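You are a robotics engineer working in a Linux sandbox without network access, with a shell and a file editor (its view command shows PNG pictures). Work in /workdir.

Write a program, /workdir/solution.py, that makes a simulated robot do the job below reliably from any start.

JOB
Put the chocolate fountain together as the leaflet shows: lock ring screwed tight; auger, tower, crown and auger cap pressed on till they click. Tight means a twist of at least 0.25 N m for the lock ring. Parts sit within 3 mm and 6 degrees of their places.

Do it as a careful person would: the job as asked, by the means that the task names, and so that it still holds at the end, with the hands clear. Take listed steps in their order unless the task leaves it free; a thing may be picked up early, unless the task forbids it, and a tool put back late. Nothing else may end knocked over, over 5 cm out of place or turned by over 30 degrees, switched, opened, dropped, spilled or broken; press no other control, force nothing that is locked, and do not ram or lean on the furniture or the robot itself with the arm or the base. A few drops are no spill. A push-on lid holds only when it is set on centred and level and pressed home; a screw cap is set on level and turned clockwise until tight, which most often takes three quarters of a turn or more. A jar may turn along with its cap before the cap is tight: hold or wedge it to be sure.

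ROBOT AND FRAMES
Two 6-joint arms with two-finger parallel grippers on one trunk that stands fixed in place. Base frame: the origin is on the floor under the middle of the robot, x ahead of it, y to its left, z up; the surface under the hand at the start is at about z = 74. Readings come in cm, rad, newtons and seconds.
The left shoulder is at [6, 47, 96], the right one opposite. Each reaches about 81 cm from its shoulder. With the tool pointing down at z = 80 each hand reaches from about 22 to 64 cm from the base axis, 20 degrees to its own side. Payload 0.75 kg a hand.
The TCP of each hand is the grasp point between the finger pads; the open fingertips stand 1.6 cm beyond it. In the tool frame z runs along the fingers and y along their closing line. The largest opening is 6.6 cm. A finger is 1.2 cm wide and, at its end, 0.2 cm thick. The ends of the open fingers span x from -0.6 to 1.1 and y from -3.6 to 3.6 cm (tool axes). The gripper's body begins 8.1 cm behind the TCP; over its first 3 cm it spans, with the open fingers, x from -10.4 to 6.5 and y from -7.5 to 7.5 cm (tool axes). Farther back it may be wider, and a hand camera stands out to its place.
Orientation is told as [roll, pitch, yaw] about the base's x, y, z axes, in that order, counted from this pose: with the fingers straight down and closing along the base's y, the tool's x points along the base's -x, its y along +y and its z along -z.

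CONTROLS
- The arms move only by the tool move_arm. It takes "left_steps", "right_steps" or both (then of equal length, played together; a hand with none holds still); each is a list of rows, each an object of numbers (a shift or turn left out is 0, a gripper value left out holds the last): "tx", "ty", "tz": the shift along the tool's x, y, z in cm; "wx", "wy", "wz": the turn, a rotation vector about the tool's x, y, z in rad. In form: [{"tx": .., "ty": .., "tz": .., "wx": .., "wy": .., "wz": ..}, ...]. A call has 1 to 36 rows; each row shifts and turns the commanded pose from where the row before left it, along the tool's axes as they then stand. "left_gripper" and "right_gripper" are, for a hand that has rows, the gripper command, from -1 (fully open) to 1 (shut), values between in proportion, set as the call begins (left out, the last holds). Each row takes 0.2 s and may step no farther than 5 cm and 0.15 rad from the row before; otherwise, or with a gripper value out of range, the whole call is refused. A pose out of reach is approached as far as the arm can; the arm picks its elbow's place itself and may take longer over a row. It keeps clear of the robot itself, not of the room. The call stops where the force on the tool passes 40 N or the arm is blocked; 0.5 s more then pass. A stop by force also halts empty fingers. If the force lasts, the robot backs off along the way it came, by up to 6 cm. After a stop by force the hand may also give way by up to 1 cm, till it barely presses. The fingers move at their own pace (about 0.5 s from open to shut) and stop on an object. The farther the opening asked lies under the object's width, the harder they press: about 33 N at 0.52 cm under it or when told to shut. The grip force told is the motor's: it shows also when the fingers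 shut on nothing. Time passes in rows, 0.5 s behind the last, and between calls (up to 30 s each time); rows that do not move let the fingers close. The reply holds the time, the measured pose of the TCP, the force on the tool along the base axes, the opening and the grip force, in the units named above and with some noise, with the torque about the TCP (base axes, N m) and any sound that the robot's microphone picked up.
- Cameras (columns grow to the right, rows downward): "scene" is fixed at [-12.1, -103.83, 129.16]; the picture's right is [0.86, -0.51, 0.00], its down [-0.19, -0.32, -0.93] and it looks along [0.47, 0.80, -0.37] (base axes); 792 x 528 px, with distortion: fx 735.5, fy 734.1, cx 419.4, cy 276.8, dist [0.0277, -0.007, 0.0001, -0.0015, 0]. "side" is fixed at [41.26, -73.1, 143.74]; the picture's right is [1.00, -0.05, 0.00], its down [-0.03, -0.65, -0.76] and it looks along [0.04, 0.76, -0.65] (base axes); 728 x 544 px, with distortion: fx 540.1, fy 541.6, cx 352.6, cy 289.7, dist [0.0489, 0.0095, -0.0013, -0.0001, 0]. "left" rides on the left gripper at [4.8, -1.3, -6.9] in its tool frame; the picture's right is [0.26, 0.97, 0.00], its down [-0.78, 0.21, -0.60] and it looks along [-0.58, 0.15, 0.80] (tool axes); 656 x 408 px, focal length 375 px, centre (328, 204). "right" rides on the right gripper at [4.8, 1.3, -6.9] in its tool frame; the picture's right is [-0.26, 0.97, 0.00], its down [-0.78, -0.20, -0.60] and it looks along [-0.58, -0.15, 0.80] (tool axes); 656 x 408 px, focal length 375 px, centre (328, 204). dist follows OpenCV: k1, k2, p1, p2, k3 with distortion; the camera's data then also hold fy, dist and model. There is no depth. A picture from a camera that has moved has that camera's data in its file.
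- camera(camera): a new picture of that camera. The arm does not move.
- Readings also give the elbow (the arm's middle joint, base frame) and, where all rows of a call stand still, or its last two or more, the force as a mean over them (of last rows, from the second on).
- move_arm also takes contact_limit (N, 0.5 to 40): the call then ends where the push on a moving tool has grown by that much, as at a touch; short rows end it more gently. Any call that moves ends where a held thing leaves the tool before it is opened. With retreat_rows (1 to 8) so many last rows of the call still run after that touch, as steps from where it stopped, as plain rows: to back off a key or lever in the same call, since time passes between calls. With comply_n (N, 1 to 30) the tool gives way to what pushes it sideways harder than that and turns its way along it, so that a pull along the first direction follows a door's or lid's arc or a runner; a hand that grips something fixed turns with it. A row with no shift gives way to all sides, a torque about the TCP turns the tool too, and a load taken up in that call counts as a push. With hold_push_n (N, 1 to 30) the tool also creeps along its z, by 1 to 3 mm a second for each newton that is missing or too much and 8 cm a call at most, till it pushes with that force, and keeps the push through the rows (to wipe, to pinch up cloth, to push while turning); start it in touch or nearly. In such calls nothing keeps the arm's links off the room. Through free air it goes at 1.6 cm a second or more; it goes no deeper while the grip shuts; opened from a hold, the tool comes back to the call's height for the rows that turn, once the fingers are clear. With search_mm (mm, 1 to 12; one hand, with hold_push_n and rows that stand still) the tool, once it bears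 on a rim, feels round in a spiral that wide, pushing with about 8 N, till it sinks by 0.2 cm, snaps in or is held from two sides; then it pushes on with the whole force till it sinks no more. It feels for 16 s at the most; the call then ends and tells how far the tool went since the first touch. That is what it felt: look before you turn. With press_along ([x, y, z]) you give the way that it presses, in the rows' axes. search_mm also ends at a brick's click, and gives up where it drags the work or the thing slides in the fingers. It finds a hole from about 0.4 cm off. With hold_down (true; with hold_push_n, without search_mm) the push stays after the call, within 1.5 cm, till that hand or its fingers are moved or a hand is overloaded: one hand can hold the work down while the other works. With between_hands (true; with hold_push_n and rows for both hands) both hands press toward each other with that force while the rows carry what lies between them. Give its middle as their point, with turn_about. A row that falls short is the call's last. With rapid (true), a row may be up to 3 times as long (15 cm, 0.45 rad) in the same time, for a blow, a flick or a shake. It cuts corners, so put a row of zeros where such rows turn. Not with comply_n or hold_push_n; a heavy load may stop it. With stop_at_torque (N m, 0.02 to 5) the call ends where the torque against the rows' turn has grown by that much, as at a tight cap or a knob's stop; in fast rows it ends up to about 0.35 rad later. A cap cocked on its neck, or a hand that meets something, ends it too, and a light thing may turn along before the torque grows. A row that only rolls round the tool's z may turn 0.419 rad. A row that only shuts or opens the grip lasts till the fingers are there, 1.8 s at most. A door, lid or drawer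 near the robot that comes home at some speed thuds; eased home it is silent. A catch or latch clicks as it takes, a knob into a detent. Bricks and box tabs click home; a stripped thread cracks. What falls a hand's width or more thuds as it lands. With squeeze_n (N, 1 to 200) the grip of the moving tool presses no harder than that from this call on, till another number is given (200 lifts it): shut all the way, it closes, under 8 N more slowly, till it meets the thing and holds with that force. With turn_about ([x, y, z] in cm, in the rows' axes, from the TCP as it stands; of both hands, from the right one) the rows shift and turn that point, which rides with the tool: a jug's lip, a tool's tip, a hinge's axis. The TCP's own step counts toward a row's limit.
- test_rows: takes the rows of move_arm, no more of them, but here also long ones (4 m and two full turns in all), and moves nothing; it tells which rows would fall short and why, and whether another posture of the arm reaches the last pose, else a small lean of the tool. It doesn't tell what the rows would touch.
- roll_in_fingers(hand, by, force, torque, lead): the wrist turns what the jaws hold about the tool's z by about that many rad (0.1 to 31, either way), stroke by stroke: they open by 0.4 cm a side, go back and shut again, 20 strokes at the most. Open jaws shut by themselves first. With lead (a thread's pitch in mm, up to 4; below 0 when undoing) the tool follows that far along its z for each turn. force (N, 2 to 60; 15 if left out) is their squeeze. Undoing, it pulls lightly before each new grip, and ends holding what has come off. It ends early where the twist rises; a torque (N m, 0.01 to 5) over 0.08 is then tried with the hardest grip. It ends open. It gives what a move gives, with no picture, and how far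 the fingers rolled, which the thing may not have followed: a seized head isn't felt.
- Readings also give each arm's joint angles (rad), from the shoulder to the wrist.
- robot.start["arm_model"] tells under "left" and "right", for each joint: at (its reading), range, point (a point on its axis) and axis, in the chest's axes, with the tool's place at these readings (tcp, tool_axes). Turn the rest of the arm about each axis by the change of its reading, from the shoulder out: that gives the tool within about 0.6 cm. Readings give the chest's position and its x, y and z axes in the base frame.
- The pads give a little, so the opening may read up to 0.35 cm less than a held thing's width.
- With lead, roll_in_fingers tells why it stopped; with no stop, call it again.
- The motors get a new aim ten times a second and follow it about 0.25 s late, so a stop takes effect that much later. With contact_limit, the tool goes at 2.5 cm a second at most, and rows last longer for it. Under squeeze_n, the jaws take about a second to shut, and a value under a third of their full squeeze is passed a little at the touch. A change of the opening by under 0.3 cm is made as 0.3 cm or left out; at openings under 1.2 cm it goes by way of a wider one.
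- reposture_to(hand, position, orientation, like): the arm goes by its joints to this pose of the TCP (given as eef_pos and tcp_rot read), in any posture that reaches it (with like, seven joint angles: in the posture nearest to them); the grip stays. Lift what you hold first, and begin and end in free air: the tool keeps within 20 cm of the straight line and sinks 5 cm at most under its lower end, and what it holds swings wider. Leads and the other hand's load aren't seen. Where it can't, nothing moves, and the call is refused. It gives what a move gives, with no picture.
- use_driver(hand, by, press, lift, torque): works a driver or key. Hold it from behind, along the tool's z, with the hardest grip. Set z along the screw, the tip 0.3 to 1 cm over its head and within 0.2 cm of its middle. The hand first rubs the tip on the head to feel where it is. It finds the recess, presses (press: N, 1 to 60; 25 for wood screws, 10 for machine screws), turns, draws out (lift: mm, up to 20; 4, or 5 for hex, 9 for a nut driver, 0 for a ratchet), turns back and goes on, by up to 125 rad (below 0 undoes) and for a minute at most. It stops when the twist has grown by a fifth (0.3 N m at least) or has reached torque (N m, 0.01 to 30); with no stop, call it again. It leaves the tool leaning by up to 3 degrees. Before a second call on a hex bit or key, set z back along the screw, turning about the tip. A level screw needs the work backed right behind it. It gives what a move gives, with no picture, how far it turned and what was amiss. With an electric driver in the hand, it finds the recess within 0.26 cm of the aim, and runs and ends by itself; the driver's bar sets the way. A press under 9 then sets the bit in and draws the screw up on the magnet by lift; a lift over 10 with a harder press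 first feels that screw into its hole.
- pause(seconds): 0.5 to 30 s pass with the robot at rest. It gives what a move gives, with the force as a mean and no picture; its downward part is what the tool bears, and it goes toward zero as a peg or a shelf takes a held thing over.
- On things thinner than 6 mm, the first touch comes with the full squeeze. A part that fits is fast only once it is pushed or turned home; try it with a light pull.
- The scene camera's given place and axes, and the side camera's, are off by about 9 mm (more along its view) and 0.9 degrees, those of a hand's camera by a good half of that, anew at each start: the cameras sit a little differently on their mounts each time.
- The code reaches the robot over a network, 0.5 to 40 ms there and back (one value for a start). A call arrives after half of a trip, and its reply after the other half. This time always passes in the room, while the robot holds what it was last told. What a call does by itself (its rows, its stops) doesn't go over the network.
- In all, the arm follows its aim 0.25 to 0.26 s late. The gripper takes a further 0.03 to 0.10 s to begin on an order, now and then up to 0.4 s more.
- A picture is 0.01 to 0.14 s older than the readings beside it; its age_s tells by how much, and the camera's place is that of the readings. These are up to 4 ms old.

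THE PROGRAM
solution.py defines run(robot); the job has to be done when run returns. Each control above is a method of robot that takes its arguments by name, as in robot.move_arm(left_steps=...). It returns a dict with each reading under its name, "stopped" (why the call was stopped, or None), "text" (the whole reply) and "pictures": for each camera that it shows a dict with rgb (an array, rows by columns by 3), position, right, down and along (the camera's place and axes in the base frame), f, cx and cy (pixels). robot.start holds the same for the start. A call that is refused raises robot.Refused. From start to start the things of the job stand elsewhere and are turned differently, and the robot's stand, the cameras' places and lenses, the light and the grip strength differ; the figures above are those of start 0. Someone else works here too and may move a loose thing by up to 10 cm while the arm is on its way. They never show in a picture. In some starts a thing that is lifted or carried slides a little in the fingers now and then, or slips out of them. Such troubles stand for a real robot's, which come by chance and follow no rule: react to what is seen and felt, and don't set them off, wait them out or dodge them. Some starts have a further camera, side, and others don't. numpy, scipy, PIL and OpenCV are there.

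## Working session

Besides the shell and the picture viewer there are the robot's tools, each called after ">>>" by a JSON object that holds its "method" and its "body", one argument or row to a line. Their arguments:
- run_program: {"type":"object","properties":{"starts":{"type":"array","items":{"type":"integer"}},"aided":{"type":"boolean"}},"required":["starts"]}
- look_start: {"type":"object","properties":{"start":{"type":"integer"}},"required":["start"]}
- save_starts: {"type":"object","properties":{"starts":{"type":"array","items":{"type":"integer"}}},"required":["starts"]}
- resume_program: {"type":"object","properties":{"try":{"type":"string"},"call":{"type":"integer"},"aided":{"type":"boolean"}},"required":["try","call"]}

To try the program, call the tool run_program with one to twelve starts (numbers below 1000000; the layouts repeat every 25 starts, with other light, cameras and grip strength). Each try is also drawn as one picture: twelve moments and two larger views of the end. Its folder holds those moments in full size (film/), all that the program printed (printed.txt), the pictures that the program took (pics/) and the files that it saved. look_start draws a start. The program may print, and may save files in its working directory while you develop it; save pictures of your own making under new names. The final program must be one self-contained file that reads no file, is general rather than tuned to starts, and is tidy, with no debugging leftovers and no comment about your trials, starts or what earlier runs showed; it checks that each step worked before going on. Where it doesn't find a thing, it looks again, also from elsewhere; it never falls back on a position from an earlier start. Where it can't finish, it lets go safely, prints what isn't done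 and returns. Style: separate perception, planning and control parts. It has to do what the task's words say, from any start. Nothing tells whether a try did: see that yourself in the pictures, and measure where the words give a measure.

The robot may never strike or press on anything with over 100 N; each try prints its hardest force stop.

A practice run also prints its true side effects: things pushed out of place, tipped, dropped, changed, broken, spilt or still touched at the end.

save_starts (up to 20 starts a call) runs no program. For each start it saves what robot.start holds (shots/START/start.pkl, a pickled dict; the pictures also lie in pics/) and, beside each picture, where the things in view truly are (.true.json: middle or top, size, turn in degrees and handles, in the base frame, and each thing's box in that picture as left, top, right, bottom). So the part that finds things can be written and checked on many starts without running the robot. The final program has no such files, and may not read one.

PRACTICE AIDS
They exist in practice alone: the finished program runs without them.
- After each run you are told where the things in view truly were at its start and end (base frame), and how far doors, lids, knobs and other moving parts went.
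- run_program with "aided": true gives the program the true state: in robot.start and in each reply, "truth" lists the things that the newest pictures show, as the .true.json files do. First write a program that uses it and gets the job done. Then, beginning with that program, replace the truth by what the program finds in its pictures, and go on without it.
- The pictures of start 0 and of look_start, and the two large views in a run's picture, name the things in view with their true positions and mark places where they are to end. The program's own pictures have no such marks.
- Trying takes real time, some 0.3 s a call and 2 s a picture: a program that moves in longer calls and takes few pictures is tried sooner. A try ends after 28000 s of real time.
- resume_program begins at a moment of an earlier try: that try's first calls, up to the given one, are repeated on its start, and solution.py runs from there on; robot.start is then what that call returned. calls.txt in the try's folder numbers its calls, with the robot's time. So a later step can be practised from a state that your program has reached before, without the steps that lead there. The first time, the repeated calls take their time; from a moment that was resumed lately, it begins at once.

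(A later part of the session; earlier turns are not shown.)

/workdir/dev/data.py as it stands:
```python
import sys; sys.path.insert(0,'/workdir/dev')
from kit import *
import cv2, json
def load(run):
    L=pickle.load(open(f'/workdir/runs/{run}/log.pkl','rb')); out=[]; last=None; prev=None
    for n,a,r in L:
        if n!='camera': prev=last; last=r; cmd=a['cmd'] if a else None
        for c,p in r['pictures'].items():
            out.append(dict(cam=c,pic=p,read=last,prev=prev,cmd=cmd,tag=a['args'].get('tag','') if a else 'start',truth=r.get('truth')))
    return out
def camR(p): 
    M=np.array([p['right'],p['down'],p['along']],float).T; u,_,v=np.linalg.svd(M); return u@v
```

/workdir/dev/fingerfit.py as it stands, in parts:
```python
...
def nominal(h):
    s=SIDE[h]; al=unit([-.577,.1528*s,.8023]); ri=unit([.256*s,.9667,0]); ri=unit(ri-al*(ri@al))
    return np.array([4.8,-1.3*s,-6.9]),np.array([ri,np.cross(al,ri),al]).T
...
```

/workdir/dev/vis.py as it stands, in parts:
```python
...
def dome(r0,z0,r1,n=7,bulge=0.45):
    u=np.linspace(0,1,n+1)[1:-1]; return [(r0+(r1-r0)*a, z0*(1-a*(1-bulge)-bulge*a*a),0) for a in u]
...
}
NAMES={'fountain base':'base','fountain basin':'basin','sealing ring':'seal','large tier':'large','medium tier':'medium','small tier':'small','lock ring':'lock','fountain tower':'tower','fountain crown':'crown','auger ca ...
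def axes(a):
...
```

```bash
cd /workdir/dev; cat > colstat.py <<'E'
from vis import *
np.set_printoptions(linewidth=220,suppress=True,precision=2)
import glob
rows={}
for st in range(15):
    d=pickle.load(open(f'/workdir/shots/{st}/start.pkl','rb'))
    for h in('left','right'):
        rgb=d['pictures'][h]['rgb']; a=np.log(cv2.GaussianBlur(rgb,(0,0),1).astype(np.float32)+12); Y=a.mean(2); c1=a[...,1]-a[...,0]; c2=a[...,1]-a[...,2]
        g=(c1>.1)&(c2>0)&(Y>4); m=np.array([np.median(x[g]) for x in(Y,c1,c2)])
        fin=np.percentile(Y[300:,:120],[50,90])
        print(st,h,m,np.array([np.percentile(x[g],[5,95]) for x in(Y,c1,c2)]).ravel(),g.mean().round(2),fin)
E
python colstat.py; python - <<'E'
import cv2,numpy as np
ims=[cv2.resize(cv2.imread(f'/workdir/shots/{s}/pics/000_{h}.png')[::-1,::-1],None,fx=.5,fy=.5,interpolation=cv2.INTER_AREA) for s in range(15) for h in('left','right')]
cv2.imwrite('/workdir/dev/v.png',np.vstack([np.hstack(ims[i:i+6]) for i in range(0,30,6)]))
E
```

```text
0 left [5.08 0.2  0.06] [4.77 5.16 0.19 0.21 0.04 0.08] 0.39 [3.44 5.4 ]
0 right [5.21 0.17 0.06] [4.7  5.34 0.15 0.19 0.03 0.08] 0.4 [3.73 5.23]
1 left [5.33 0.11 0.15] [5.13 5.43 0.11 0.12 0.14 0.16] 0.42 [3.55 5.39]
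1 right [5.12 0.12 0.14] [4.77 5.19 0.1  0.13 0.12 0.16] 0.42 [4.7 5.1]
2 left [4.98 0.18 0.12] [4.63 5.12 0.15 0.2  0.1  0.14] 0.5 [3.29 3.89]
2 right [5.29 0.17 0.11] [4.18 5.46 0.12 0.18 0.06 0.13] 0.54 [3.83 5.3 ]
3 left [5.36 0.22 0.07] [4.39 5.47 0.17 0.24 0.02 0.08] 0.46 [3.83 4.35]
3 right [5.25 0.18 0.08] [4.29 5.33 0.14 0.19 0.04 0.1 ] 0.52 [3.69 5.17]
4 left [5.29 0.12 0.14] [4.91 5.34 0.11 0.13 0.12 0.15] 0.39 [5.08 5.57]
4 right [5.24 0.13 0.12] [4.68 5.31 0.11 0.14 0.1  0.14] 0.43 [3.77 5.18]
5 left [5.07 0.16 0.12] [4.79 5.24 0.14 0.18 0.1  0.13] 0.38 [3.92 5.48]
5 right [5.1  0.18 0.1 ] [4.66 5.18 0.15 0.19 0.06 0.12] 0.48 [4.34 5.17]
6 left [5.28 0.11 0.15] [5.06 5.37 0.1  0.12 0.14 0.16] 0.35 [4.14 5.59]
6 right [5.17 0.11 0.15] [4.87 5.25 0.1  0.12 0.13 0.17] 0.36 [3.69 5.15]
7 left [5.22 0.21 0.1 ] [4.03 5.37 0.13 0.22 0.02 0.12] 0.58 [4.09 5.58]
7 right [5.22 0.19 0.09] [4.13 5.37 0.14 0.2  0.04 0.12] 0.52 [3.74 5.26]
8 left [5.13 0.19 0.1 ] [4.74 5.27 0.17 0.2  0.08 0.11] 0.53 [3.94 5.52]
8 right [5.27 0.2  0.08] [4.22 5.36 0.15 0.22 0.03 0.1 ] 0.54 [3.75 5.27]
9 left [5.14 0.19 0.1 ] [4.73 5.28 0.13 0.2  0.03 0.11] 0.53 [3.59 5.19]
9 right [5.1  0.16 0.08] [4.67 5.18 0.15 0.18 0.06 0.1 ] 0.46 [3.57 5.11]
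10 left [5.12 0.19 0.08] [4.63 5.2  0.17 0.2  0.06 0.1 ] 0.4 [3.23 5.06]
10 right [5.39 0.16 0.09] [4.05 5.52 0.11 0.18 0.03 0.11] 0.56 [3.96 5.41]
11 left [5.17 0.19 0.12] [4.8  5.28 0.12 0.21 0.02 0.14] 0.51 [5.52 5.58]
11 right [5.23 0.17 0.13] [4.06 5.36 0.11 0.19 0.07 0.15] 0.52 [3.78 5.22]
12 left [5.08 0.15 0.11] [4.82 5.21 0.13 0.17 0.08 0.12] 0.43 [3.81 5.43]
12 right [5.23 0.15 0.1 ] [4.22 5.44 0.11 0.16 0.06 0.12] 0.5 [3.49 4.64]
13 left [5.42 0.14 0.07] [4.12 5.53 0.1  0.19 0.02 0.12] 0.56 [3.84 5.59]
13 right [5.3  0.19 0.1 ] [4.09 5.45 0.13 0.21 0.04 0.12] 0.55 [3.86 5.35]
14 left [5.16 0.19 0.1 ] [4.11 5.27 0.12 0.2  0.02 0.11] 0.48 [3.47 5.29]
14 right [5.07 0.17 0.12] [4.56 5.14 0.14 0.18 0.07 0.14] 0.42 [3.62 5.05]
```

View /workdir/dev/v.png

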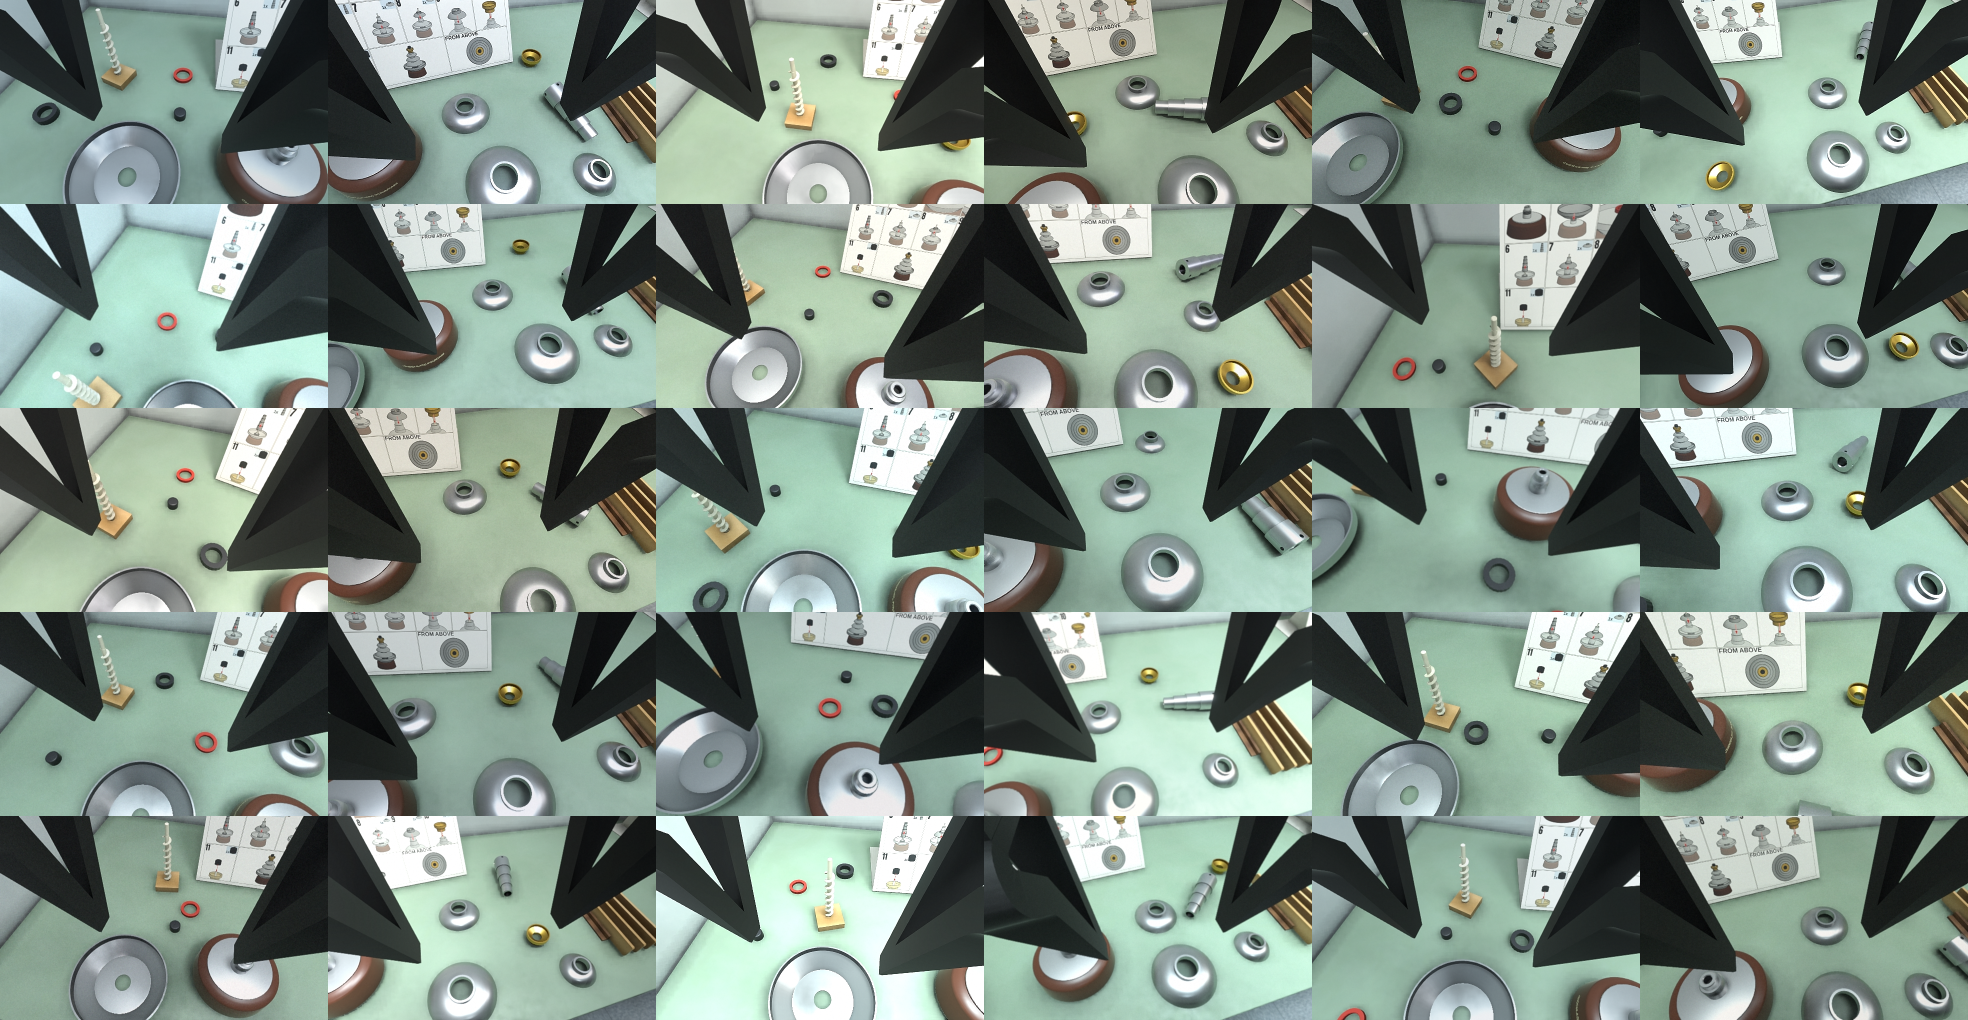

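```bash
cd /workdir/dev; python - <<'E'
from vis import *
V,profs,worlds=pickle.load(open('bundle.pkl','rb'))
for k,p in profs.items(): print(k,[(float(round(a,2)),float(round(b,2)),int(c)) for a,b,c in p])
for st in worlds: print(worlds[st]['tower'][0],worlds[st]['tower'][1][:,2])
G,M=pickle.load(open('fingers.pkl','rb')); print(G.round(3)); A=np.array(list(M.values())); print(np.median(A,0),A.std(0))
from fingerfit import nominal
print(nominal('left'))
E
cat e3.py
```

```text
base [(0.0, 8.7, 0), (0.52, 8.7, 0), (0.52, 9.89, 1), (0.51, 10.0, 1), (0.99, 10.0, 1), (1.07, 9.86, 1), (1.07, 8.72, 1), (1.44, 8.72, 0), (1.48, 8.59, 0), (1.48, 7.4, 0), (1.48, 6.17, 1), (5.38, 6.17, 1), (5.38, 5.85, 0), (6.45, 5.53, 0), (6.86, 5.07, 0), (6.96, 4.17, 0), (7.4, 0.52, 0), (7.25, -0.0, 0), (0.0, -0.0, 0)]
basin [(1.57, 0.0, 1), (1.57, 0.41, 1), (5.5, 0.41, 1), (8.54, 2.6, 1), (8.53, 4.0, 1), (8.8, 4.0, 1), (8.8, 2.39, 1), (5.52, 0.0, 1)]
seal [(1.6, 0.0, 1), (1.6, 0.8, 1), (2.27, 0.8, 1), (2.27, 0.0, 1)]
lock [(1.53, 0.0, 1), (1.53, 1.4, 1), (2.46, 1.4, 1), (2.46, 0.0, 1)]
cap [(0.0, 1.8, 0), (0.99, 1.8, 0), (1.15, 1.69, 0), (1.21, 1.55, 0), (1.21, 0.0, 1), (0.0, 0.0, 0)]
large [(2.14, 2.17, 1), (2.14, 3.5, 1), (2.51, 3.5, 1), (2.51, 2.37, 1), (3.32, 2.24, 0), (4.19, 1.86, 0), (5.3, 1.66, 0), (6.22, 0.92, 0), (6.81, 0.0, 1), (6.5, 0.0, 0)]
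medium [(1.82, 1.76, 1), (1.82, 3.1, 1), (2.19, 3.1, 1), (2.19, 1.97, 1), (2.77, 1.92, 0), (3.41, 1.58, 0), (4.22, 1.38, 0), (4.93, 0.75, 0), (5.36, 0.01, 1), (5.05, 0.0, 0)]
small [(1.5, 1.4, 1), (1.5, 2.7, 1), (1.86, 2.7, 1), (1.86, 1.6, 1), (2.23, 1.54, 0), (2.67, 1.27, 0), (3.26, 1.09, 0), (3.72, 0.6, 0), (4.02, 0.0, 1), (3.77, 0.0, 0)]
crown [(1.56, 0.0, 1), (1.56, 0.96, 0), (1.14, 0.96, 1), (1.14, 1.32, 1), (2.44, 1.82, 1), (2.44, 2.6, 1), (2.68, 2.6, 1), (2.68, 1.7, 1), (1.8, 1.15, 1), (1.8, -0.0, 1)]
tower [(1.13, 0.0, 1), (1.13, 13.5, 1), (1.14, 13.5, 1), (1.45, 13.42, 1), (1.45, 10.83, 1), (1.73, 10.83, 1), (1.76, 10.8, 1), (1.76, 7.54, 1), (2.05, 7.54, 1), (2.08, 7.52, 1), (2.08, 4.06, 1), (2.4, 4.06, 1), (2.42, 4.03, 1), (2.42, 0.0, 1)]
[ 53.02593473 -32.59063003  76.8138552 ] [-0.96482853 -0.24399979 -0.09782637]
[ 70.32341469 -43.34757609  76.87563961] [-0.80466039  0.58464652 -0.1034896 ]
[ 53.05419579 -32.62051716  76.84433812] [-0.96471294 -0.24338892 -0.10045286]
[-0.634 -0.006  1.357  0.404 -0.017  1.359 -1.879  0.485  0.837  0.145
  1.643  1.887 -0.048 -0.026]
[ 0.04032532 -0.06931159 -0.07169975 -0.00014645  0.00013681  0.00079733] [0.40985924 0.34267661 0.68902586 0.00622952 0.0052153  0.00597681]
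(array([ 4.8, -1.3, -6.9]), array([[ 2.55994116e-01, -7.75580688e-01, -5.77010926e-01],
       [ 9.66678340e-01,  2.05388079e-01,  1.52802893e-01],
       [ 1.92554970e-07, -5.96900605e-01,  8.02315192e-01]]))
def run(robot):
    k=Kit(robot); rng=np.random.default_rng(int(abs(robot.start['left_eef_pos'][0])*100))
    T={t['name']:np.array(t['centre']) for t in robot.start['truth']}
    home={'left':([30,45,106],tilted(0,-10)),'right':([30,-45,106],tilted(0,-10))}
    k.go('right',*home['right']); k.go('left',*home['left'])
    for h in SIDE:
        s=SIDE[h]
        k.go(h,[40,50*s,100],tilted(30*s,-20))
        for g in(-1,-0.5,0,0.5,1):
            k.go(h,*k.cmd[h],pad=3,**{h+'_gripper':g}); k.cam(h,'finger')
        k.go(h,*k.cmd[h],pad=3,**{h+'_gripper':-1})
        k.go(h,*home[h])
        names=['fountain base','fountain base','fountain basin'] if h=='left' else ['fountain base','large tier','medium tier']
        n=0
        while n<22:
            tg=T[names[n%3]]+[rng.uniform(-4,4),rng.uniform(-4,4),0]
            tilt=rng.uniform(-25,55); daz=rng.uniform(-35,35); roll=rng.uniform(-50,50)*(tilt<25)
            R=tilted(azim(h,tg)+daz,tilt,roll); up=np.radians(rng.uniform(-15,15) if tilt<30 else rng.uniform(10,20))
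            cR=R@CAMA[h]; side=unit(np.cross(cR,[0,0,1.]))
            p=tg-rng.uniform(20,38)*(expm(-up*side)@cR)-R@CAMP[h]
            q=ik(h,p,R)
            if q is None or q[4]<0.3 or not(94<p[2]<112) or p[0]<25 or p[0]>52: continue
            if h=='left' and np.hypot(*(p-T['auger'])[:2])<14 and p[2]<100: continue
            ok=True
            for u in np.linspace(0,1,8):
                qq=ik(h,k.cmd[h][0]*(1-u)+p*u,k.cmd[h][1]@expm(u*logm(k.cmd[h][1].T@R)))
                if qq is None or qq[4]<0.2: ok=False
            if not ok: continue
            r=k.go(h,p,R)
            if 'reach' in r['text'] or r['stopped']: print('SHORT'); k.cmd[h]=pose(r,h)
            k.cam(h,'calib'); n+=1
        k.go(h,*home[h])
    k.cam('scene')
    k.save()
```

```bash
mkdir -p /workdir/src; cd /workdir/src; df -h /workdir | tail -1
cat > 1_base.py <<'E'
"""Puts the chocolate fountain together with two arms.

Perception  fits the parts' outlines to the hand cameras' pictures. One Kalman filter holds
            the parts' poses and the errors of both arms, which it learns along the way.
Planning    picks grasps, viewpoints and paths that are in reach and clear of everything.
Control     moves the soft arms joint by joint against their friction, and presses.
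Job         goes through the leaflet's steps and checks each before it begins the next.

Lengths are in cm, angles in rad, and poses are 4 x 4 matrices in the base frame.
"""
import itertools
from dataclasses import dataclass

import cv2
import numpy as np
from scipy.ndimage import distance_transform_edt
from scipy.spatial import cKDTree
from scipy.spatial.transform import Rotation

TABLE = 74.0
HANDS = ("left", "right")
SIDE = {"left": 1.0, "right": -1.0}
OTHER = {"left": "right", "right": "left"}
X, Y, Z = np.eye(3)
DOWNWARD = np.diag([-1.0, 1.0, -1.0])
DEG = np.pi / 180


class Setback(Exception):
    """A step went wrong in a way that a fresh attempt may mend."""


# ======================================================================================
# Geometry
# ======================================================================================

def norm(v):
    return float(np.linalg.norm(v))


def unit(v):
    return np.asarray(v, float) / np.linalg.norm(v, axis=-1, keepdims=True)


def skew(v):
    return np.array([[0, -v[2], v[1]], [v[2], 0, -v[0]], [-v[1], v[0], 0]])


def rotation(vector):
    return cv2.Rodrigues(np.asarray(vector, float))[0]


def rotation_vector(matrix):
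    return Rotation.from_matrix(matrix).as_rotvec()


def rotation_onto(a, b):
    """The smallest rotation that takes direction a to direction b."""
    axis = skew(a) @ b
    if norm(axis) < 1e-9:
        return np.eye(3) if a @ b > 0 else rotation(np.pi * unit(skew(a) @ [0.6, 0.8, 0.1]))
    return rotation(unit(axis) * np.arctan2(norm(axis), a @ b))


def frame(position=(0, 0, 0), axes=np.eye(3)):
    pose = np.eye(4)
    pose[:3, :3], pose[:3, 3] = axes, position
    return pose


def inverse(pose):
    return frame(-pose[:3, 3] @ pose[:3, :3], pose[:3, :3].T)


def apply(pose, points):
    return np.asarray(points) @ pose[:3, :3].T + pose[:3, 3]


def shifted(pose, shift):
    return frame(pose[:3, 3] + shift, pose[:3, :3])


def nudged(pose, change):
    """The pose shifted by change[:3] and turned about its own origin by change[3:]."""
    return frame(pose[:3, 3] + change[:3], rotation(change[3:]) @ pose[:3, :3])


def difference(pose, other):
    """The change that takes other to pose."""
    return np.r_[pose[:3, 3] - other[:3, 3], rotation_vector(pose[:3, :3] @ other[:3, :3].T)]


def leaning(azimuth, tilt):
    """Tool axes that lean from straight down toward an azimuth, the hand camera underneath."""
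    return rotation(azimuth * Z) @ rotation(-tilt * Y) @ DOWNWARD


def circles(outline, count):
    """Points on the circles that (radius, height) pairs sweep about the z axis."""
    angle = np.arange(count) * 2 * np.pi / count
    return np.array([(r * np.cos(a), r * np.sin(a), z) for r, z in outline for a in angle])


# ======================================================================================
# The parts
# ======================================================================================

class Shape:
    """A turned part. Its outline runs clockwise as (radius, height, shows as a crease)."""

    CELL = 0.1

    def __init__(self, colour, outline, bulk=0.0):
        outline = np.array(outline, float)
        self.colour, self.bulk = colour, bulk
        self.corners, self.creases = outline[:, :2], outline[:, 2] > 0
        self.sides = np.roll(self.corners, -1, 0) - self.corners
        self.normals = unit(self.sides[:, ::-1] * [-1, 1])
        self.radius, self.height = self.corners.max(0)
        self.middle = Z * self.height / 2
        self.size = np.hypot(self.radius, self.height / 2)
        skin = np.array([corner + side * u for corner, side in zip(self.corners, self.sides)
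                         for u in np.arange(0, 1, 1.5 / max(norm(side), 1.5))])
        self.surface = circles(skin + [bulk, 0], int(6 + 2 * self.radius))
        self.inside = circles([corner + side * u - 0.12 * normal
                               for corner, side, normal in zip(self.corners, self.sides, self.normals)
                               if norm(side) > 0.5 for u in (0.3, 0.7)], 7)
        self.hull = circles(cv2.convexHull(self.corners.astype(np.float32))[:, 0] + [bulk, 0], 16)
        solid = np.ones((450, 220), np.uint8)
        cv2.fillPoly(solid, [np.round((self.corners + [0, 12]) / self.CELL).astype(np.int32)], 0)
        self.distances = distance_transform_edt(solid) * self.CELL - bulk

    def distance(self, points):
        """Distance from points in the part's frame to the part."""
        column = np.minimum(np.hypot(points[:, 0], points[:, 1]) / self.CELL + 0.5, 219)
        row = np.clip((points[:, 2] + 12) / self.CELL + 0.5, 0, 449)
        return self.distances[row.astype(int), column.astype(int)]

    def contour(self, eye, spacing):
        """Points and tangents of the silhouettes and creases that face an eye."""
        reach, azimuth = np.hypot(eye[0], eye[1]) + 1e-9, np.arctan2(eye[1], eye[0])
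        rows = []
        for i, (r, z) in enumerate(self.corners):
            before, after = self.normals[i - 1], self.normals[i]
            if r > 0:
                angle = np.linspace(0, 2 * np.pi, max(12, int(2 * np.pi * r / spacing)), endpoint=False)
                first, second = (n[0] * (reach * np.cos(angle) - r) + n[1] * (eye[2] - z) > 0
                                 for n in (before, after))
                convex = before[0] * after[1] < before[1] * after[0]
                keep = ((first != second) & convex) | (first & second & self.creases[i])
                rows += [(r, z, a, 0, 0, 1) for a in angle[keep]]
            grazing = (after[0] * r - after[1] * (eye[2] - z)) / (max(after[0], 1e-9) * reach)
            if after[0] > 0.05 and abs(grazing) < 1:
                count = int(norm(self.sides[i]) / spacing)
                rows += [(*(self.corners[i] + self.sides[i] * (k + 0.5) / count),
                          sign * np.arccos(grazing), after[1], -after[0], 0)
                         for k in range(count) for sign in (1, -1)]
        r, z, angle, outward, upward, around = np.array(rows).reshape(-1, 6).T
        cos, sin = np.cos(angle + azimuth), np.sin(angle + azimuth)
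        return (np.c_[r * cos, r * sin, z],
                np.c_[outward * cos - around * sin, outward * sin + around * cos, upward])

    def hides(self, points, eye, skip):
        """Whether the part lies between each point and the eye, all in its frame."""
        length = np.linalg.norm(eye - points, axis=1, keepdims=True)
        ray = (eye - points) / length
        nr, nz = self.normals.T
        level = (self.normals * self.corners).sum(1)
        start, rate = level - nz * points[:, 2:], -nz * ray[:, 2:]
        a = nr ** 2 * (ray[:, :2] ** 2).sum(1)[:, None] - rate ** 2
        b = nr ** 2 * (ray[:, :2] * points[:, :2]).sum(1)[:, None] - start * rate
        c = nr ** 2 * (points[:, :2] ** 2).sum(1)[:, None] - start ** 2
        root = np.sqrt(np.maximum(b * b - a * c, 0))
        hidden = np.zeros(len(points), bool)
        for sign in (1, -1):
            t = (sign * root - b) / np.where(abs(a) < 1e-12, 1e-12, a)
            r = np.hypot(points[:, :1] + t * ray[:, :1], points[:, 1:2] + t * ray[:, 1:2])
            z = points[:, 2:] + t * ray[:, 2:]
            along = ((r - self.corners[:, 0]) * self.sides[:, 0]
                     + (z - self.corners[:, 1]) * self.sides[:, 1]) / (self.sides ** 2).sum(1)
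            hidden |= ((t > skip) & (t < length) & (along >= 0) & (along <= 1)
                       & (abs(nr * r + nz * z - level) < 1e-4)).any(1)
        return hidden


def tier(bore, collar, height, dome):
    return Shape("steel", [(bore, dome[0][1] - 0.25, 1), (bore, height, 1), (collar, height, 1),
                           (collar, dome[0][1], 1), *[(r, z, 0) for r, z in dome[1:]],
                           (dome[0][0], 0, 1), (dome[0][0] - 0.3, 0, 0)])


SHAPES = {
    "base": Shape("maroon", [(0, 8.7, 0), (0.5, 8.7, 0), (0.5, 9.89, 1), (0.62, 10, 0), (0.97, 10, 1),
                             (1.07, 9.88, 1), (1.07, 8.72, 1), (1.42, 8.72, 0), (1.48, 8.59, 0),
                             (1.48, 6.17, 1), (5.38, 6.17, 1), (5.38, 5.85, 0), (6.45, 5.53, 0),
                             (6.84, 5.07, 0), (6.98, 4.17, 0), (7.4, 0.52, 0), (7.25, 0, 0), (0, 0, 0)]),
    "basin": Shape("steel", [(1.57, 0, 1), (1.57, 0.41, 1), (5.5, 0.41, 1), (8.53, 2.6, 1),
                             (8.53, 4, 1), (8.8, 4, 1), (8.8, 2.39, 1), (5.52, 0, 1)]),
    "large tier": tier(2.14, 2.51, 3.5, [(6.81, 2.37), (3.3, 2.24), (4.2, 2.0), (5.3, 1.6), (6.2, 0.92)]),
    "medium tier": tier(1.82, 2.19, 3.1, [(5.36, 1.97), (2.8, 1.88), (3.4, 1.7), (4.2, 1.34), (4.92, 0.75)]),
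    "small tier": tier(1.5, 1.86, 2.7, [(4.02, 1.6), (2.25, 1.53), (2.7, 1.37), (3.25, 1.06), (3.72, 0.6)]),
    "tower": Shape("steel", [(1.13, 0, 1), (1.13, 13.5, 1), (1.45, 13.46, 1), (1.45, 10.83, 1),
                             (1.76, 10.82, 1), (1.76, 7.54, 1), (2.08, 7.53, 1), (2.08, 4.06, 1),
                             (2.42, 4.05, 1), (2.42, 0, 1)]),
    "crown": Shape("gold", [(1.52, 0, 1), (1.52, 0.96, 0), (1.14, 0.96, 1), (1.14, 1.32, 1), (2.44, 1.82, 1),
                            (2.44, 2.6, 1), (2.68, 2.6, 1), (2.68, 1.7, 1), (1.8, 1.15, 1), (1.8, 0, 1)]),
    "lock ring": Shape("black", [(1.53, 0, 1), (1.53, 1.4, 1), (2.46, 1.4, 1), (2.46, 0, 1)]),
    "sealing ring": Shape("red", [(1.6, 0, 1), (1.6, 0.8, 1), (2.27, 0.8, 1), (2.27, 0, 1)]),
    "auger cap": Shape("black", [(0, 1.8, 0), (0.99, 1.8, 0), (1.15, 1.69, 0), (1.21, 1.55, 0),
                                 (1.21, 0, 1), (0, 0, 0)]),
    "block": Shape("gold", [(0, 1.8, 0), (3, 1.8, 0), (3, 0, 0), (0, 0, 0)], bulk=1.2),
    "auger": Shape("steel", [(0, 16.6, 0), (0.38, 16.6, 0), (0.38, 14.3, 0), (0.42, 14.25, 0),
                             (0.42, 0, 0), (0, 0, 0)], bulk=0.55),
}


# ======================================================================================
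# The robot's build
# ======================================================================================

FOCAL, CENTRE, PICTURE = 375.1, np.array([327.5, 203.5]), (408, 656)
OPENING = 6.6
FINGERTIP = 1.6
FINGER_EDGES = np.array([[(-1.94, 0.485, -3.27), (-0.16, -0.012, 1.59)],
                         [(-0.16, -0.01, 1.59), (0.8, -0.015, 1.59)],
                         [(0.75, 0.085, 1.59), (1.583, 1.887, -2.27)]])
FINGER_EDGES[2, 0] = (0.805, 0.206, 1.59)
FINGER = np.array([[(-0.16, 0, 1.6), (0.8, 0, 1.6), (0.8, 0.2, 1.6), (-0.16, 0.2, 1.6)],
                   [(-2.6, 0.6, -5), (3.2, 0.6, -5), (2.2, 3.0, -5), (-2.0, 3.0, -5)]])


def slab(x, y, z):
    return np.array([[(x[0], y[0], level), (x[1], y[0], level), (x[1], y[1], level), (x[0], y[1], level)]
                     for level in z], float)


GRIPPER = [slab((-2.6, 3.0), (-6.3, 6.3), (-5, -8)), slab((-2.8, 2.8), (-7.5, 7.5), (-8, -11.3)),
           slab((4.0, 6.5), (-2.6, 2.6), (-6.2, -9.5)), slab((-11, -6), (-2.6, 2.6), (-9.5, -13.6)),
           slab((-6, 3.2), (-3, 3), (-11.3, -14.5)), slab((-3, 3), (-3.2, 3.2), (-14.5, -22))]


def fingers(width):
    return [FINGER * [1, side, 1] + side * Y * width / 2 for side in (1, -1)]


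def shell(solid, spacing):
    """Points that cover a solid given as two facing quadrilaterals."""
    def steps(a, b):
        return np.linspace(0, 1, int(norm(a - b) / spacing) + 2)
    points = []
    for u in steps(solid[0, 0], solid[1, 0]):
        a, b, c, d = solid[0] + u * (solid[1] - solid[0])
        points += [a + v * (b - a) + w * (d - a + v * (a - b + c - d))
                   for v in steps(a, b) for w in steps(a, d) if {u, v, w} & {0, 1}]
    return np.array(points)


GRIPPER_POINTS = np.vstack([shell(solid, 2.6) for solid in GRIPPER])
FINGER_POINTS = shell(FINGER, 1.3)


def nominal_mount(hand):
    """The hand camera's pose in the tool's frame, as drawn."""
    along = unit([-0.577, 0.1528 * SIDE[hand], 0.8023])
    right = unit([0.256 * SIDE[hand], 0.9667, 0])
    return frame([4.8, -1.3 * SIDE[hand], -6.9], np.array([right, np.cross(along, right), along]).T)


class Chain:
    """Kinematics of one arm."""

    UPPER_ARM, FOREARM, HAND = np.array([5.955, 0, 30.0]), 30.0, 19.97
    LOW = np.array([-3.054, -1.815, 0.22, -3.054, -1.83, -3.054])
    HIGH = np.array([3.054, 1.22, 3.1, 3.054, 2.19, 3.054])
    FLANGE = rotation(np.pi / 2 * Y)

    def __init__(self, hand, start):
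        self.side = SIDE[hand]
        self.shoulder = np.add(start["chest position"], start["arm_model"][hand]["point"][1])

    def forward(self, q):
        """The tool's pose, and each joint's place and axis."""
        waist = rotation(-self.side * q[0] * Z)
        elbow = self.shoulder + waist @ rotation(q[1] * Y) @ self.UPPER_ARM
        forearm = waist @ rotation((q[1] + q[2] - np.pi / 2) * Y) @ rotation(-self.side * q[3] * X)
        wrist = elbow + forearm[:, 0] * self.FOREARM
        hand = forearm @ rotation(q[4] * Y) @ rotation(-self.side * q[5] * X)
        places = np.array([self.shoulder, self.shoulder, elbow, elbow, wrist, wrist])
        axes = np.array([-self.side * Z, waist[:, 1], waist[:, 1], -self.side * forearm[:, 0],
                         forearm[:, 1], -self.side * hand[:, 0]])
        return frame(wrist + hand[:, 0] * self.HAND, hand @ self.FLANGE), places, axes

    def jacobian(self, q, point=None):
        pose, places, axes = self.forward(q)
        point = pose[:3, 3] if point is None else point
        return np.vstack([np.cross(axes, point - places).T, axes.T])

    def solutions(self, pose):
        """The joint angles that give a pose, for either way of bending the wrist."""
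        wrist = pose[:3, 3] - pose[:3, 2] * self.HAND - self.shoulder
        upper, offset = norm(self.UPPER_ARM), np.arctan2(self.UPPER_ARM[0], self.UPPER_ARM[2])
        cos = (wrist @ wrist - upper ** 2 - self.FOREARM ** 2) / (2 * upper * self.FOREARM)
        if abs(cos) > 1:
            return []
        azimuth, bend = np.arctan2(wrist[1], wrist[0]), np.arccos(cos)
        lift = (np.pi / 2 - np.arctan2(wrist[2], norm(wrist[:2])) - offset
                - np.arctan2(self.FOREARM * np.sin(bend), upper + self.FOREARM * cos))
        forearm = rotation(azimuth * Z) @ rotation((lift + bend + offset - np.pi / 2) * Y)
        m = forearm.T @ pose[:3, :3] @ self.FLANGE.T
        return [np.array([-self.side * azimuth, lift, bend + offset,
                          -self.side * np.arctan2(s * m[1, 0], -s * m[2, 0]),
                          s * np.arccos(np.clip(m[0, 0], -1, 1)),
                          -self.side * np.arctan2(s * m[0, 1], s * m[0, 2])]) for s in (1, -1)]

    def refined(self, q, pose):
        """Rounded joint readings, made to agree with the finer reading of the tool's pose."""
        scale = np.array([1, 1, 1, 20, 20, 20])
        for _ in range(2):
            jacobian = self.jacobian(q) * scale[:, None]
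            error = difference(pose, self.forward(q)[0]) * scale
            q = q + np.linalg.solve(jacobian.T @ jacobian + np.eye(6), jacobian.T @ error)
        return q

    def azimuth(self, point):
        return np.arctan2(point[1] - self.shoulder[1], point[0] - self.shoulder[0])

E
sed -i '/^FINGER_EDGES\[2, 0\]/d; s/\[(0.75, 0.085, 1.59), (1.583/[(0.805, 0.206, 1.59), (1.583/' 1_base.py
cat > 2_perception.py <<'E'

# ======================================================================================
# Perception
# ======================================================================================

def pixels(points):
    """Where points in the camera's frame lie in its picture."""
    return points[..., :2] / np.maximum(points[..., 2:], 0.2) * FOCAL + CENTRE


def pixel_jacobian(points, pivot):
    """How those pixels move when the points are shifted, or turned about a pivot."""
    x, y, z = points.T
    shift = FOCAL * np.stack([np.c_[1 / z, 0 * z, -x / z ** 2], np.c_[0 * z, 1 / z, -y / z ** 2]], 1)
    return np.concatenate([shift, np.cross((points - pivot)[:, None], shift)], 2)


def lookup(image, uv):
    """The image's values at pixels; zero outside of it."""
    u, v = np.round(uv[..., 0]).astype(int), np.round(uv[..., 1]).astype(int)
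    inside = (u >= 0) & (v >= 0) & (u < PICTURE[1]) & (v < PICTURE[0])
    return image[np.where(inside, v, 0), np.where(inside, u, 0)] * inside


def blur(image, sigma):
    return cv2.GaussianBlur(image, (0, 0), sigma)


class Image:
    """A picture's edges and colours."""

    BINS = 8

    def __init__(self, rgb):
        level = np.log(rgb.astype(np.float32) + 25)
        red, green, blue = np.moveaxis(level, 2, 0)
        self.features = np.dstack([blur(level.mean(2), 0.8), 2 * blur(green - red, 1.1),
                                   2 * blur(green - blue, 1.1)])
        gx, gy = (cv2.Sobel(blur(self.features, 0.8), -1, *order) / 8 for order in ((1, 0), (0, 1)))
        xx, xy, yy = (gx * gx).sum(2), (gx * gy).sum(2), (gy * gy).sum(2)
        angles = np.arange(self.BINS, dtype=np.float32) * np.float32(np.pi / self.BINS)
        across = np.sqrt([abs(np.cos(a) ** 2 * xx + np.sin(2 * a) * xy + np.sin(a) ** 2 * yy) for a in angles])
        strength = np.maximum(across - np.roll(across, self.BINS // 2, 0), 0)
        self.edges = np.float16(strength / (strength + 0.025))
        self.colours = self._colours(rgb)

    def _colours(self, rgb):
        light, over_red, over_blue = np.moveaxis(self.features, 2, 0) / np.array([1, 2, 2])[:, None, None]
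        greenness, warmth = over_red + over_blue, over_blue - over_red
        green = (greenness > 0.17) & (abs(warmth) < 0.22) & (light > 4.4)
        if green.sum() < 2000:
            green = light > 4.4
        usual, cast, bright = (np.median(v[green]) if green.any() else 0 for v in (greenness, warmth, light))
        floor = np.where(rgb[..., 1] > 250, 0.07, np.clip(usual - 0.1, 0.11, 0.2))
        table = (greenness > floor) & (abs(warmth - cast) < 0.1) & (light > bright - 0.95)
        table = cv2.morphologyEx(table.astype(np.uint8), cv2.MORPH_OPEN, np.ones((3, 3), np.uint8)) > 0
        warm = warmth - cast > 0.17
        return {"table": table, "steel": ~table & ~warm & (light > bright - 0.9),
                "black": ~warm & (light < bright - 0.45), "red": warm & (over_red < -0.35),
                "maroon": warm & (over_red < -0.05) & (over_blue < 0.25), "gold": warm & (over_blue > 0.17)}

    def edge_score(self, uv, normals):
        """How well sets of points (last but one axis) lie on edges across their normals."""
        bins = np.round(np.arctan2(normals[:, 1], normals[:, 0]) * self.BINS / np.pi).astype(int) % self.BINS
        u = np.clip(uv[..., 0] + 0.5, 0, PICTURE[1] - 1).astype(int)
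        v = np.clip(uv[..., 1] + 0.5, 0, PICTURE[0] - 1).astype(int)
        return self.edges[bins, v, u].mean(-1, dtype=np.float32)

    def nearest_edges(self, uv, normals, width):
        """Offsets along the normals to the likeliest edges, and those edges' strengths."""
        offsets = np.arange(-np.ceil(1.7 * width) - 2, np.ceil(1.7 * width) + 3)
        profile = 0
        for along in (-1.5, 0, 1.5):
            at = np.float32((uv + along * normals[:, ::-1] * [-1, 1])[:, None] + offsets[:, None] * normals[:, None])
            profile += cv2.remap(self.features, at[..., 0], at[..., 1], cv2.INTER_LINEAR,
                                 borderMode=cv2.BORDER_REPLICATE) / 3
        slope = np.linalg.norm(profile[:, 2:] - profile[:, :-2], axis=2)
        before, peak, after, offsets = slope[:, :-2], slope[:, 1:-1], slope[:, 2:], offsets[2:-2]
        score = (np.minimum(peak, 0.15 + 0.1 * peak) * (peak >= before) * (peak >= after)
                 * np.exp(-0.5 * (offsets / width) ** 2))
        best = np.arange(len(uv)), score.argmax(1)
        fine = 0.5 * (before - after)[best] / ((before - 2 * peak + after)[best] - 1e-9)
        return offsets[best[1]] + np.clip(fine, -0.6, 0.6), peak[best] * (score[best] > 0)


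@dataclass
class Fit:
    """A model laid on a picture: its pose in the camera's frame and how well that is known."""
    pose: np.ndarray
    information: np.ndarray
    pull: np.ndarray
    quality: float
    count: int


def fit_edges(trace, start, spread):
    """Moves a model from a start pose, within its spread, onto the edges of pictures.

    trace(pose) gives, for each picture, the model's edge points and tangents in the camera's frame.
    """
    def sample(pose):
        found = []
        for image, points, tangents in trace(pose):
            jacobian = pixel_jacobian(points, pose[:3, 3])
            along = np.einsum("nij,nj->ni", jacobian[..., :3], tangents) + 1e-9
            normals = unit(along[:, ::-1] * [1, -1])
            found.append((image, pixels(points), normals, jacobian, np.einsum("ni,nij->nj", normals, jacobian),
                          np.maximum(1, 0.035 * FOCAL / points[:, 2])))
        return found if sum(len(item[1]) for item in found) >= 16 else None

    def search(found):
        slopes = np.vstack([item[4] for item in found]) @ root
        _, sizes, directions = np.linalg.svd(slopes / np.sqrt(len(slopes)), full_matrices=False)
        step = max(1.8, (np.prod(np.maximum(6 * sizes[:3], 2)) / 12000) ** (1 / 3))
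        grid = np.array(list(itertools.product(*(np.arange(-(3 * s // step), 3 * s // step + 1) * step / s
                                                 for s in sizes[:3] + 1e-9))))
        changes = np.float32(grid @ directions[:3] @ root.T)
        score = -0.004 * (grid ** 2).sum(1)
        for image, uv, normals, jacobian, _, _ in found:
            few = slice(None, None, len(uv) // 90 + 1)
            moves = (changes @ np.float32(jacobian[few]).reshape(-1, 6).T).reshape(len(grid), -1, 2)
            score += image.edge_score(np.float32(uv[few]) + moves, normals[few]) * len(uv) / len(slopes)
        return changes[score.argmax()].astype(float)

    root = np.linalg.cholesky(spread + 1e-12 * np.eye(6))
    stiffness, change = np.linalg.inv(root @ root.T), np.zeros(6)
    for width in (None, 3, 2, 1.5, 1.2):
        pose = nudged(start, change)
        found = sample(pose)
        if found is None:
            return None
        if width is None:
            change = search(found)
            continue
        slopes, slack = (np.concatenate([item[k] for item in found]) for k in (4, 5))
        offsets, strengths = np.hstack([image.nearest_edges(uv, normals, width * np.sqrt(np.median(slack)))
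                                        for image, uv, normals, *_ in found])
        trust = np.minimum(strengths / 0.1, 1) * (strengths > 0.03) * min(2, 160 / len(slopes))
        step = np.zeros(6)
        for _ in range(4):
            weights = trust / (1 + ((slopes @ step - offsets) / (0.4 * width * slack)) ** 2)
            information, pull = slopes.T @ (slopes * weights[:, None]), slopes.T @ (weights * offsets)
            step = np.linalg.solve(information + stiffness, pull - stiffness @ change)
        change = change + step
    matched = (abs(slopes @ step - offsets) < slack) & (strengths > 0.04)
    return Fit(nudged(start, change), information, pull - information @ step, matched.mean(), len(slopes))


def measure_mount(hand, shots):
    """The hand camera's pose in the tool's frame, from the fingers in (image, opening) pairs."""
    def trace(tool):
        for image, width in shots:
            points, tangents = [], []
            for side, (a, b) in itertools.product((1, -1), FINGER_EDGES):
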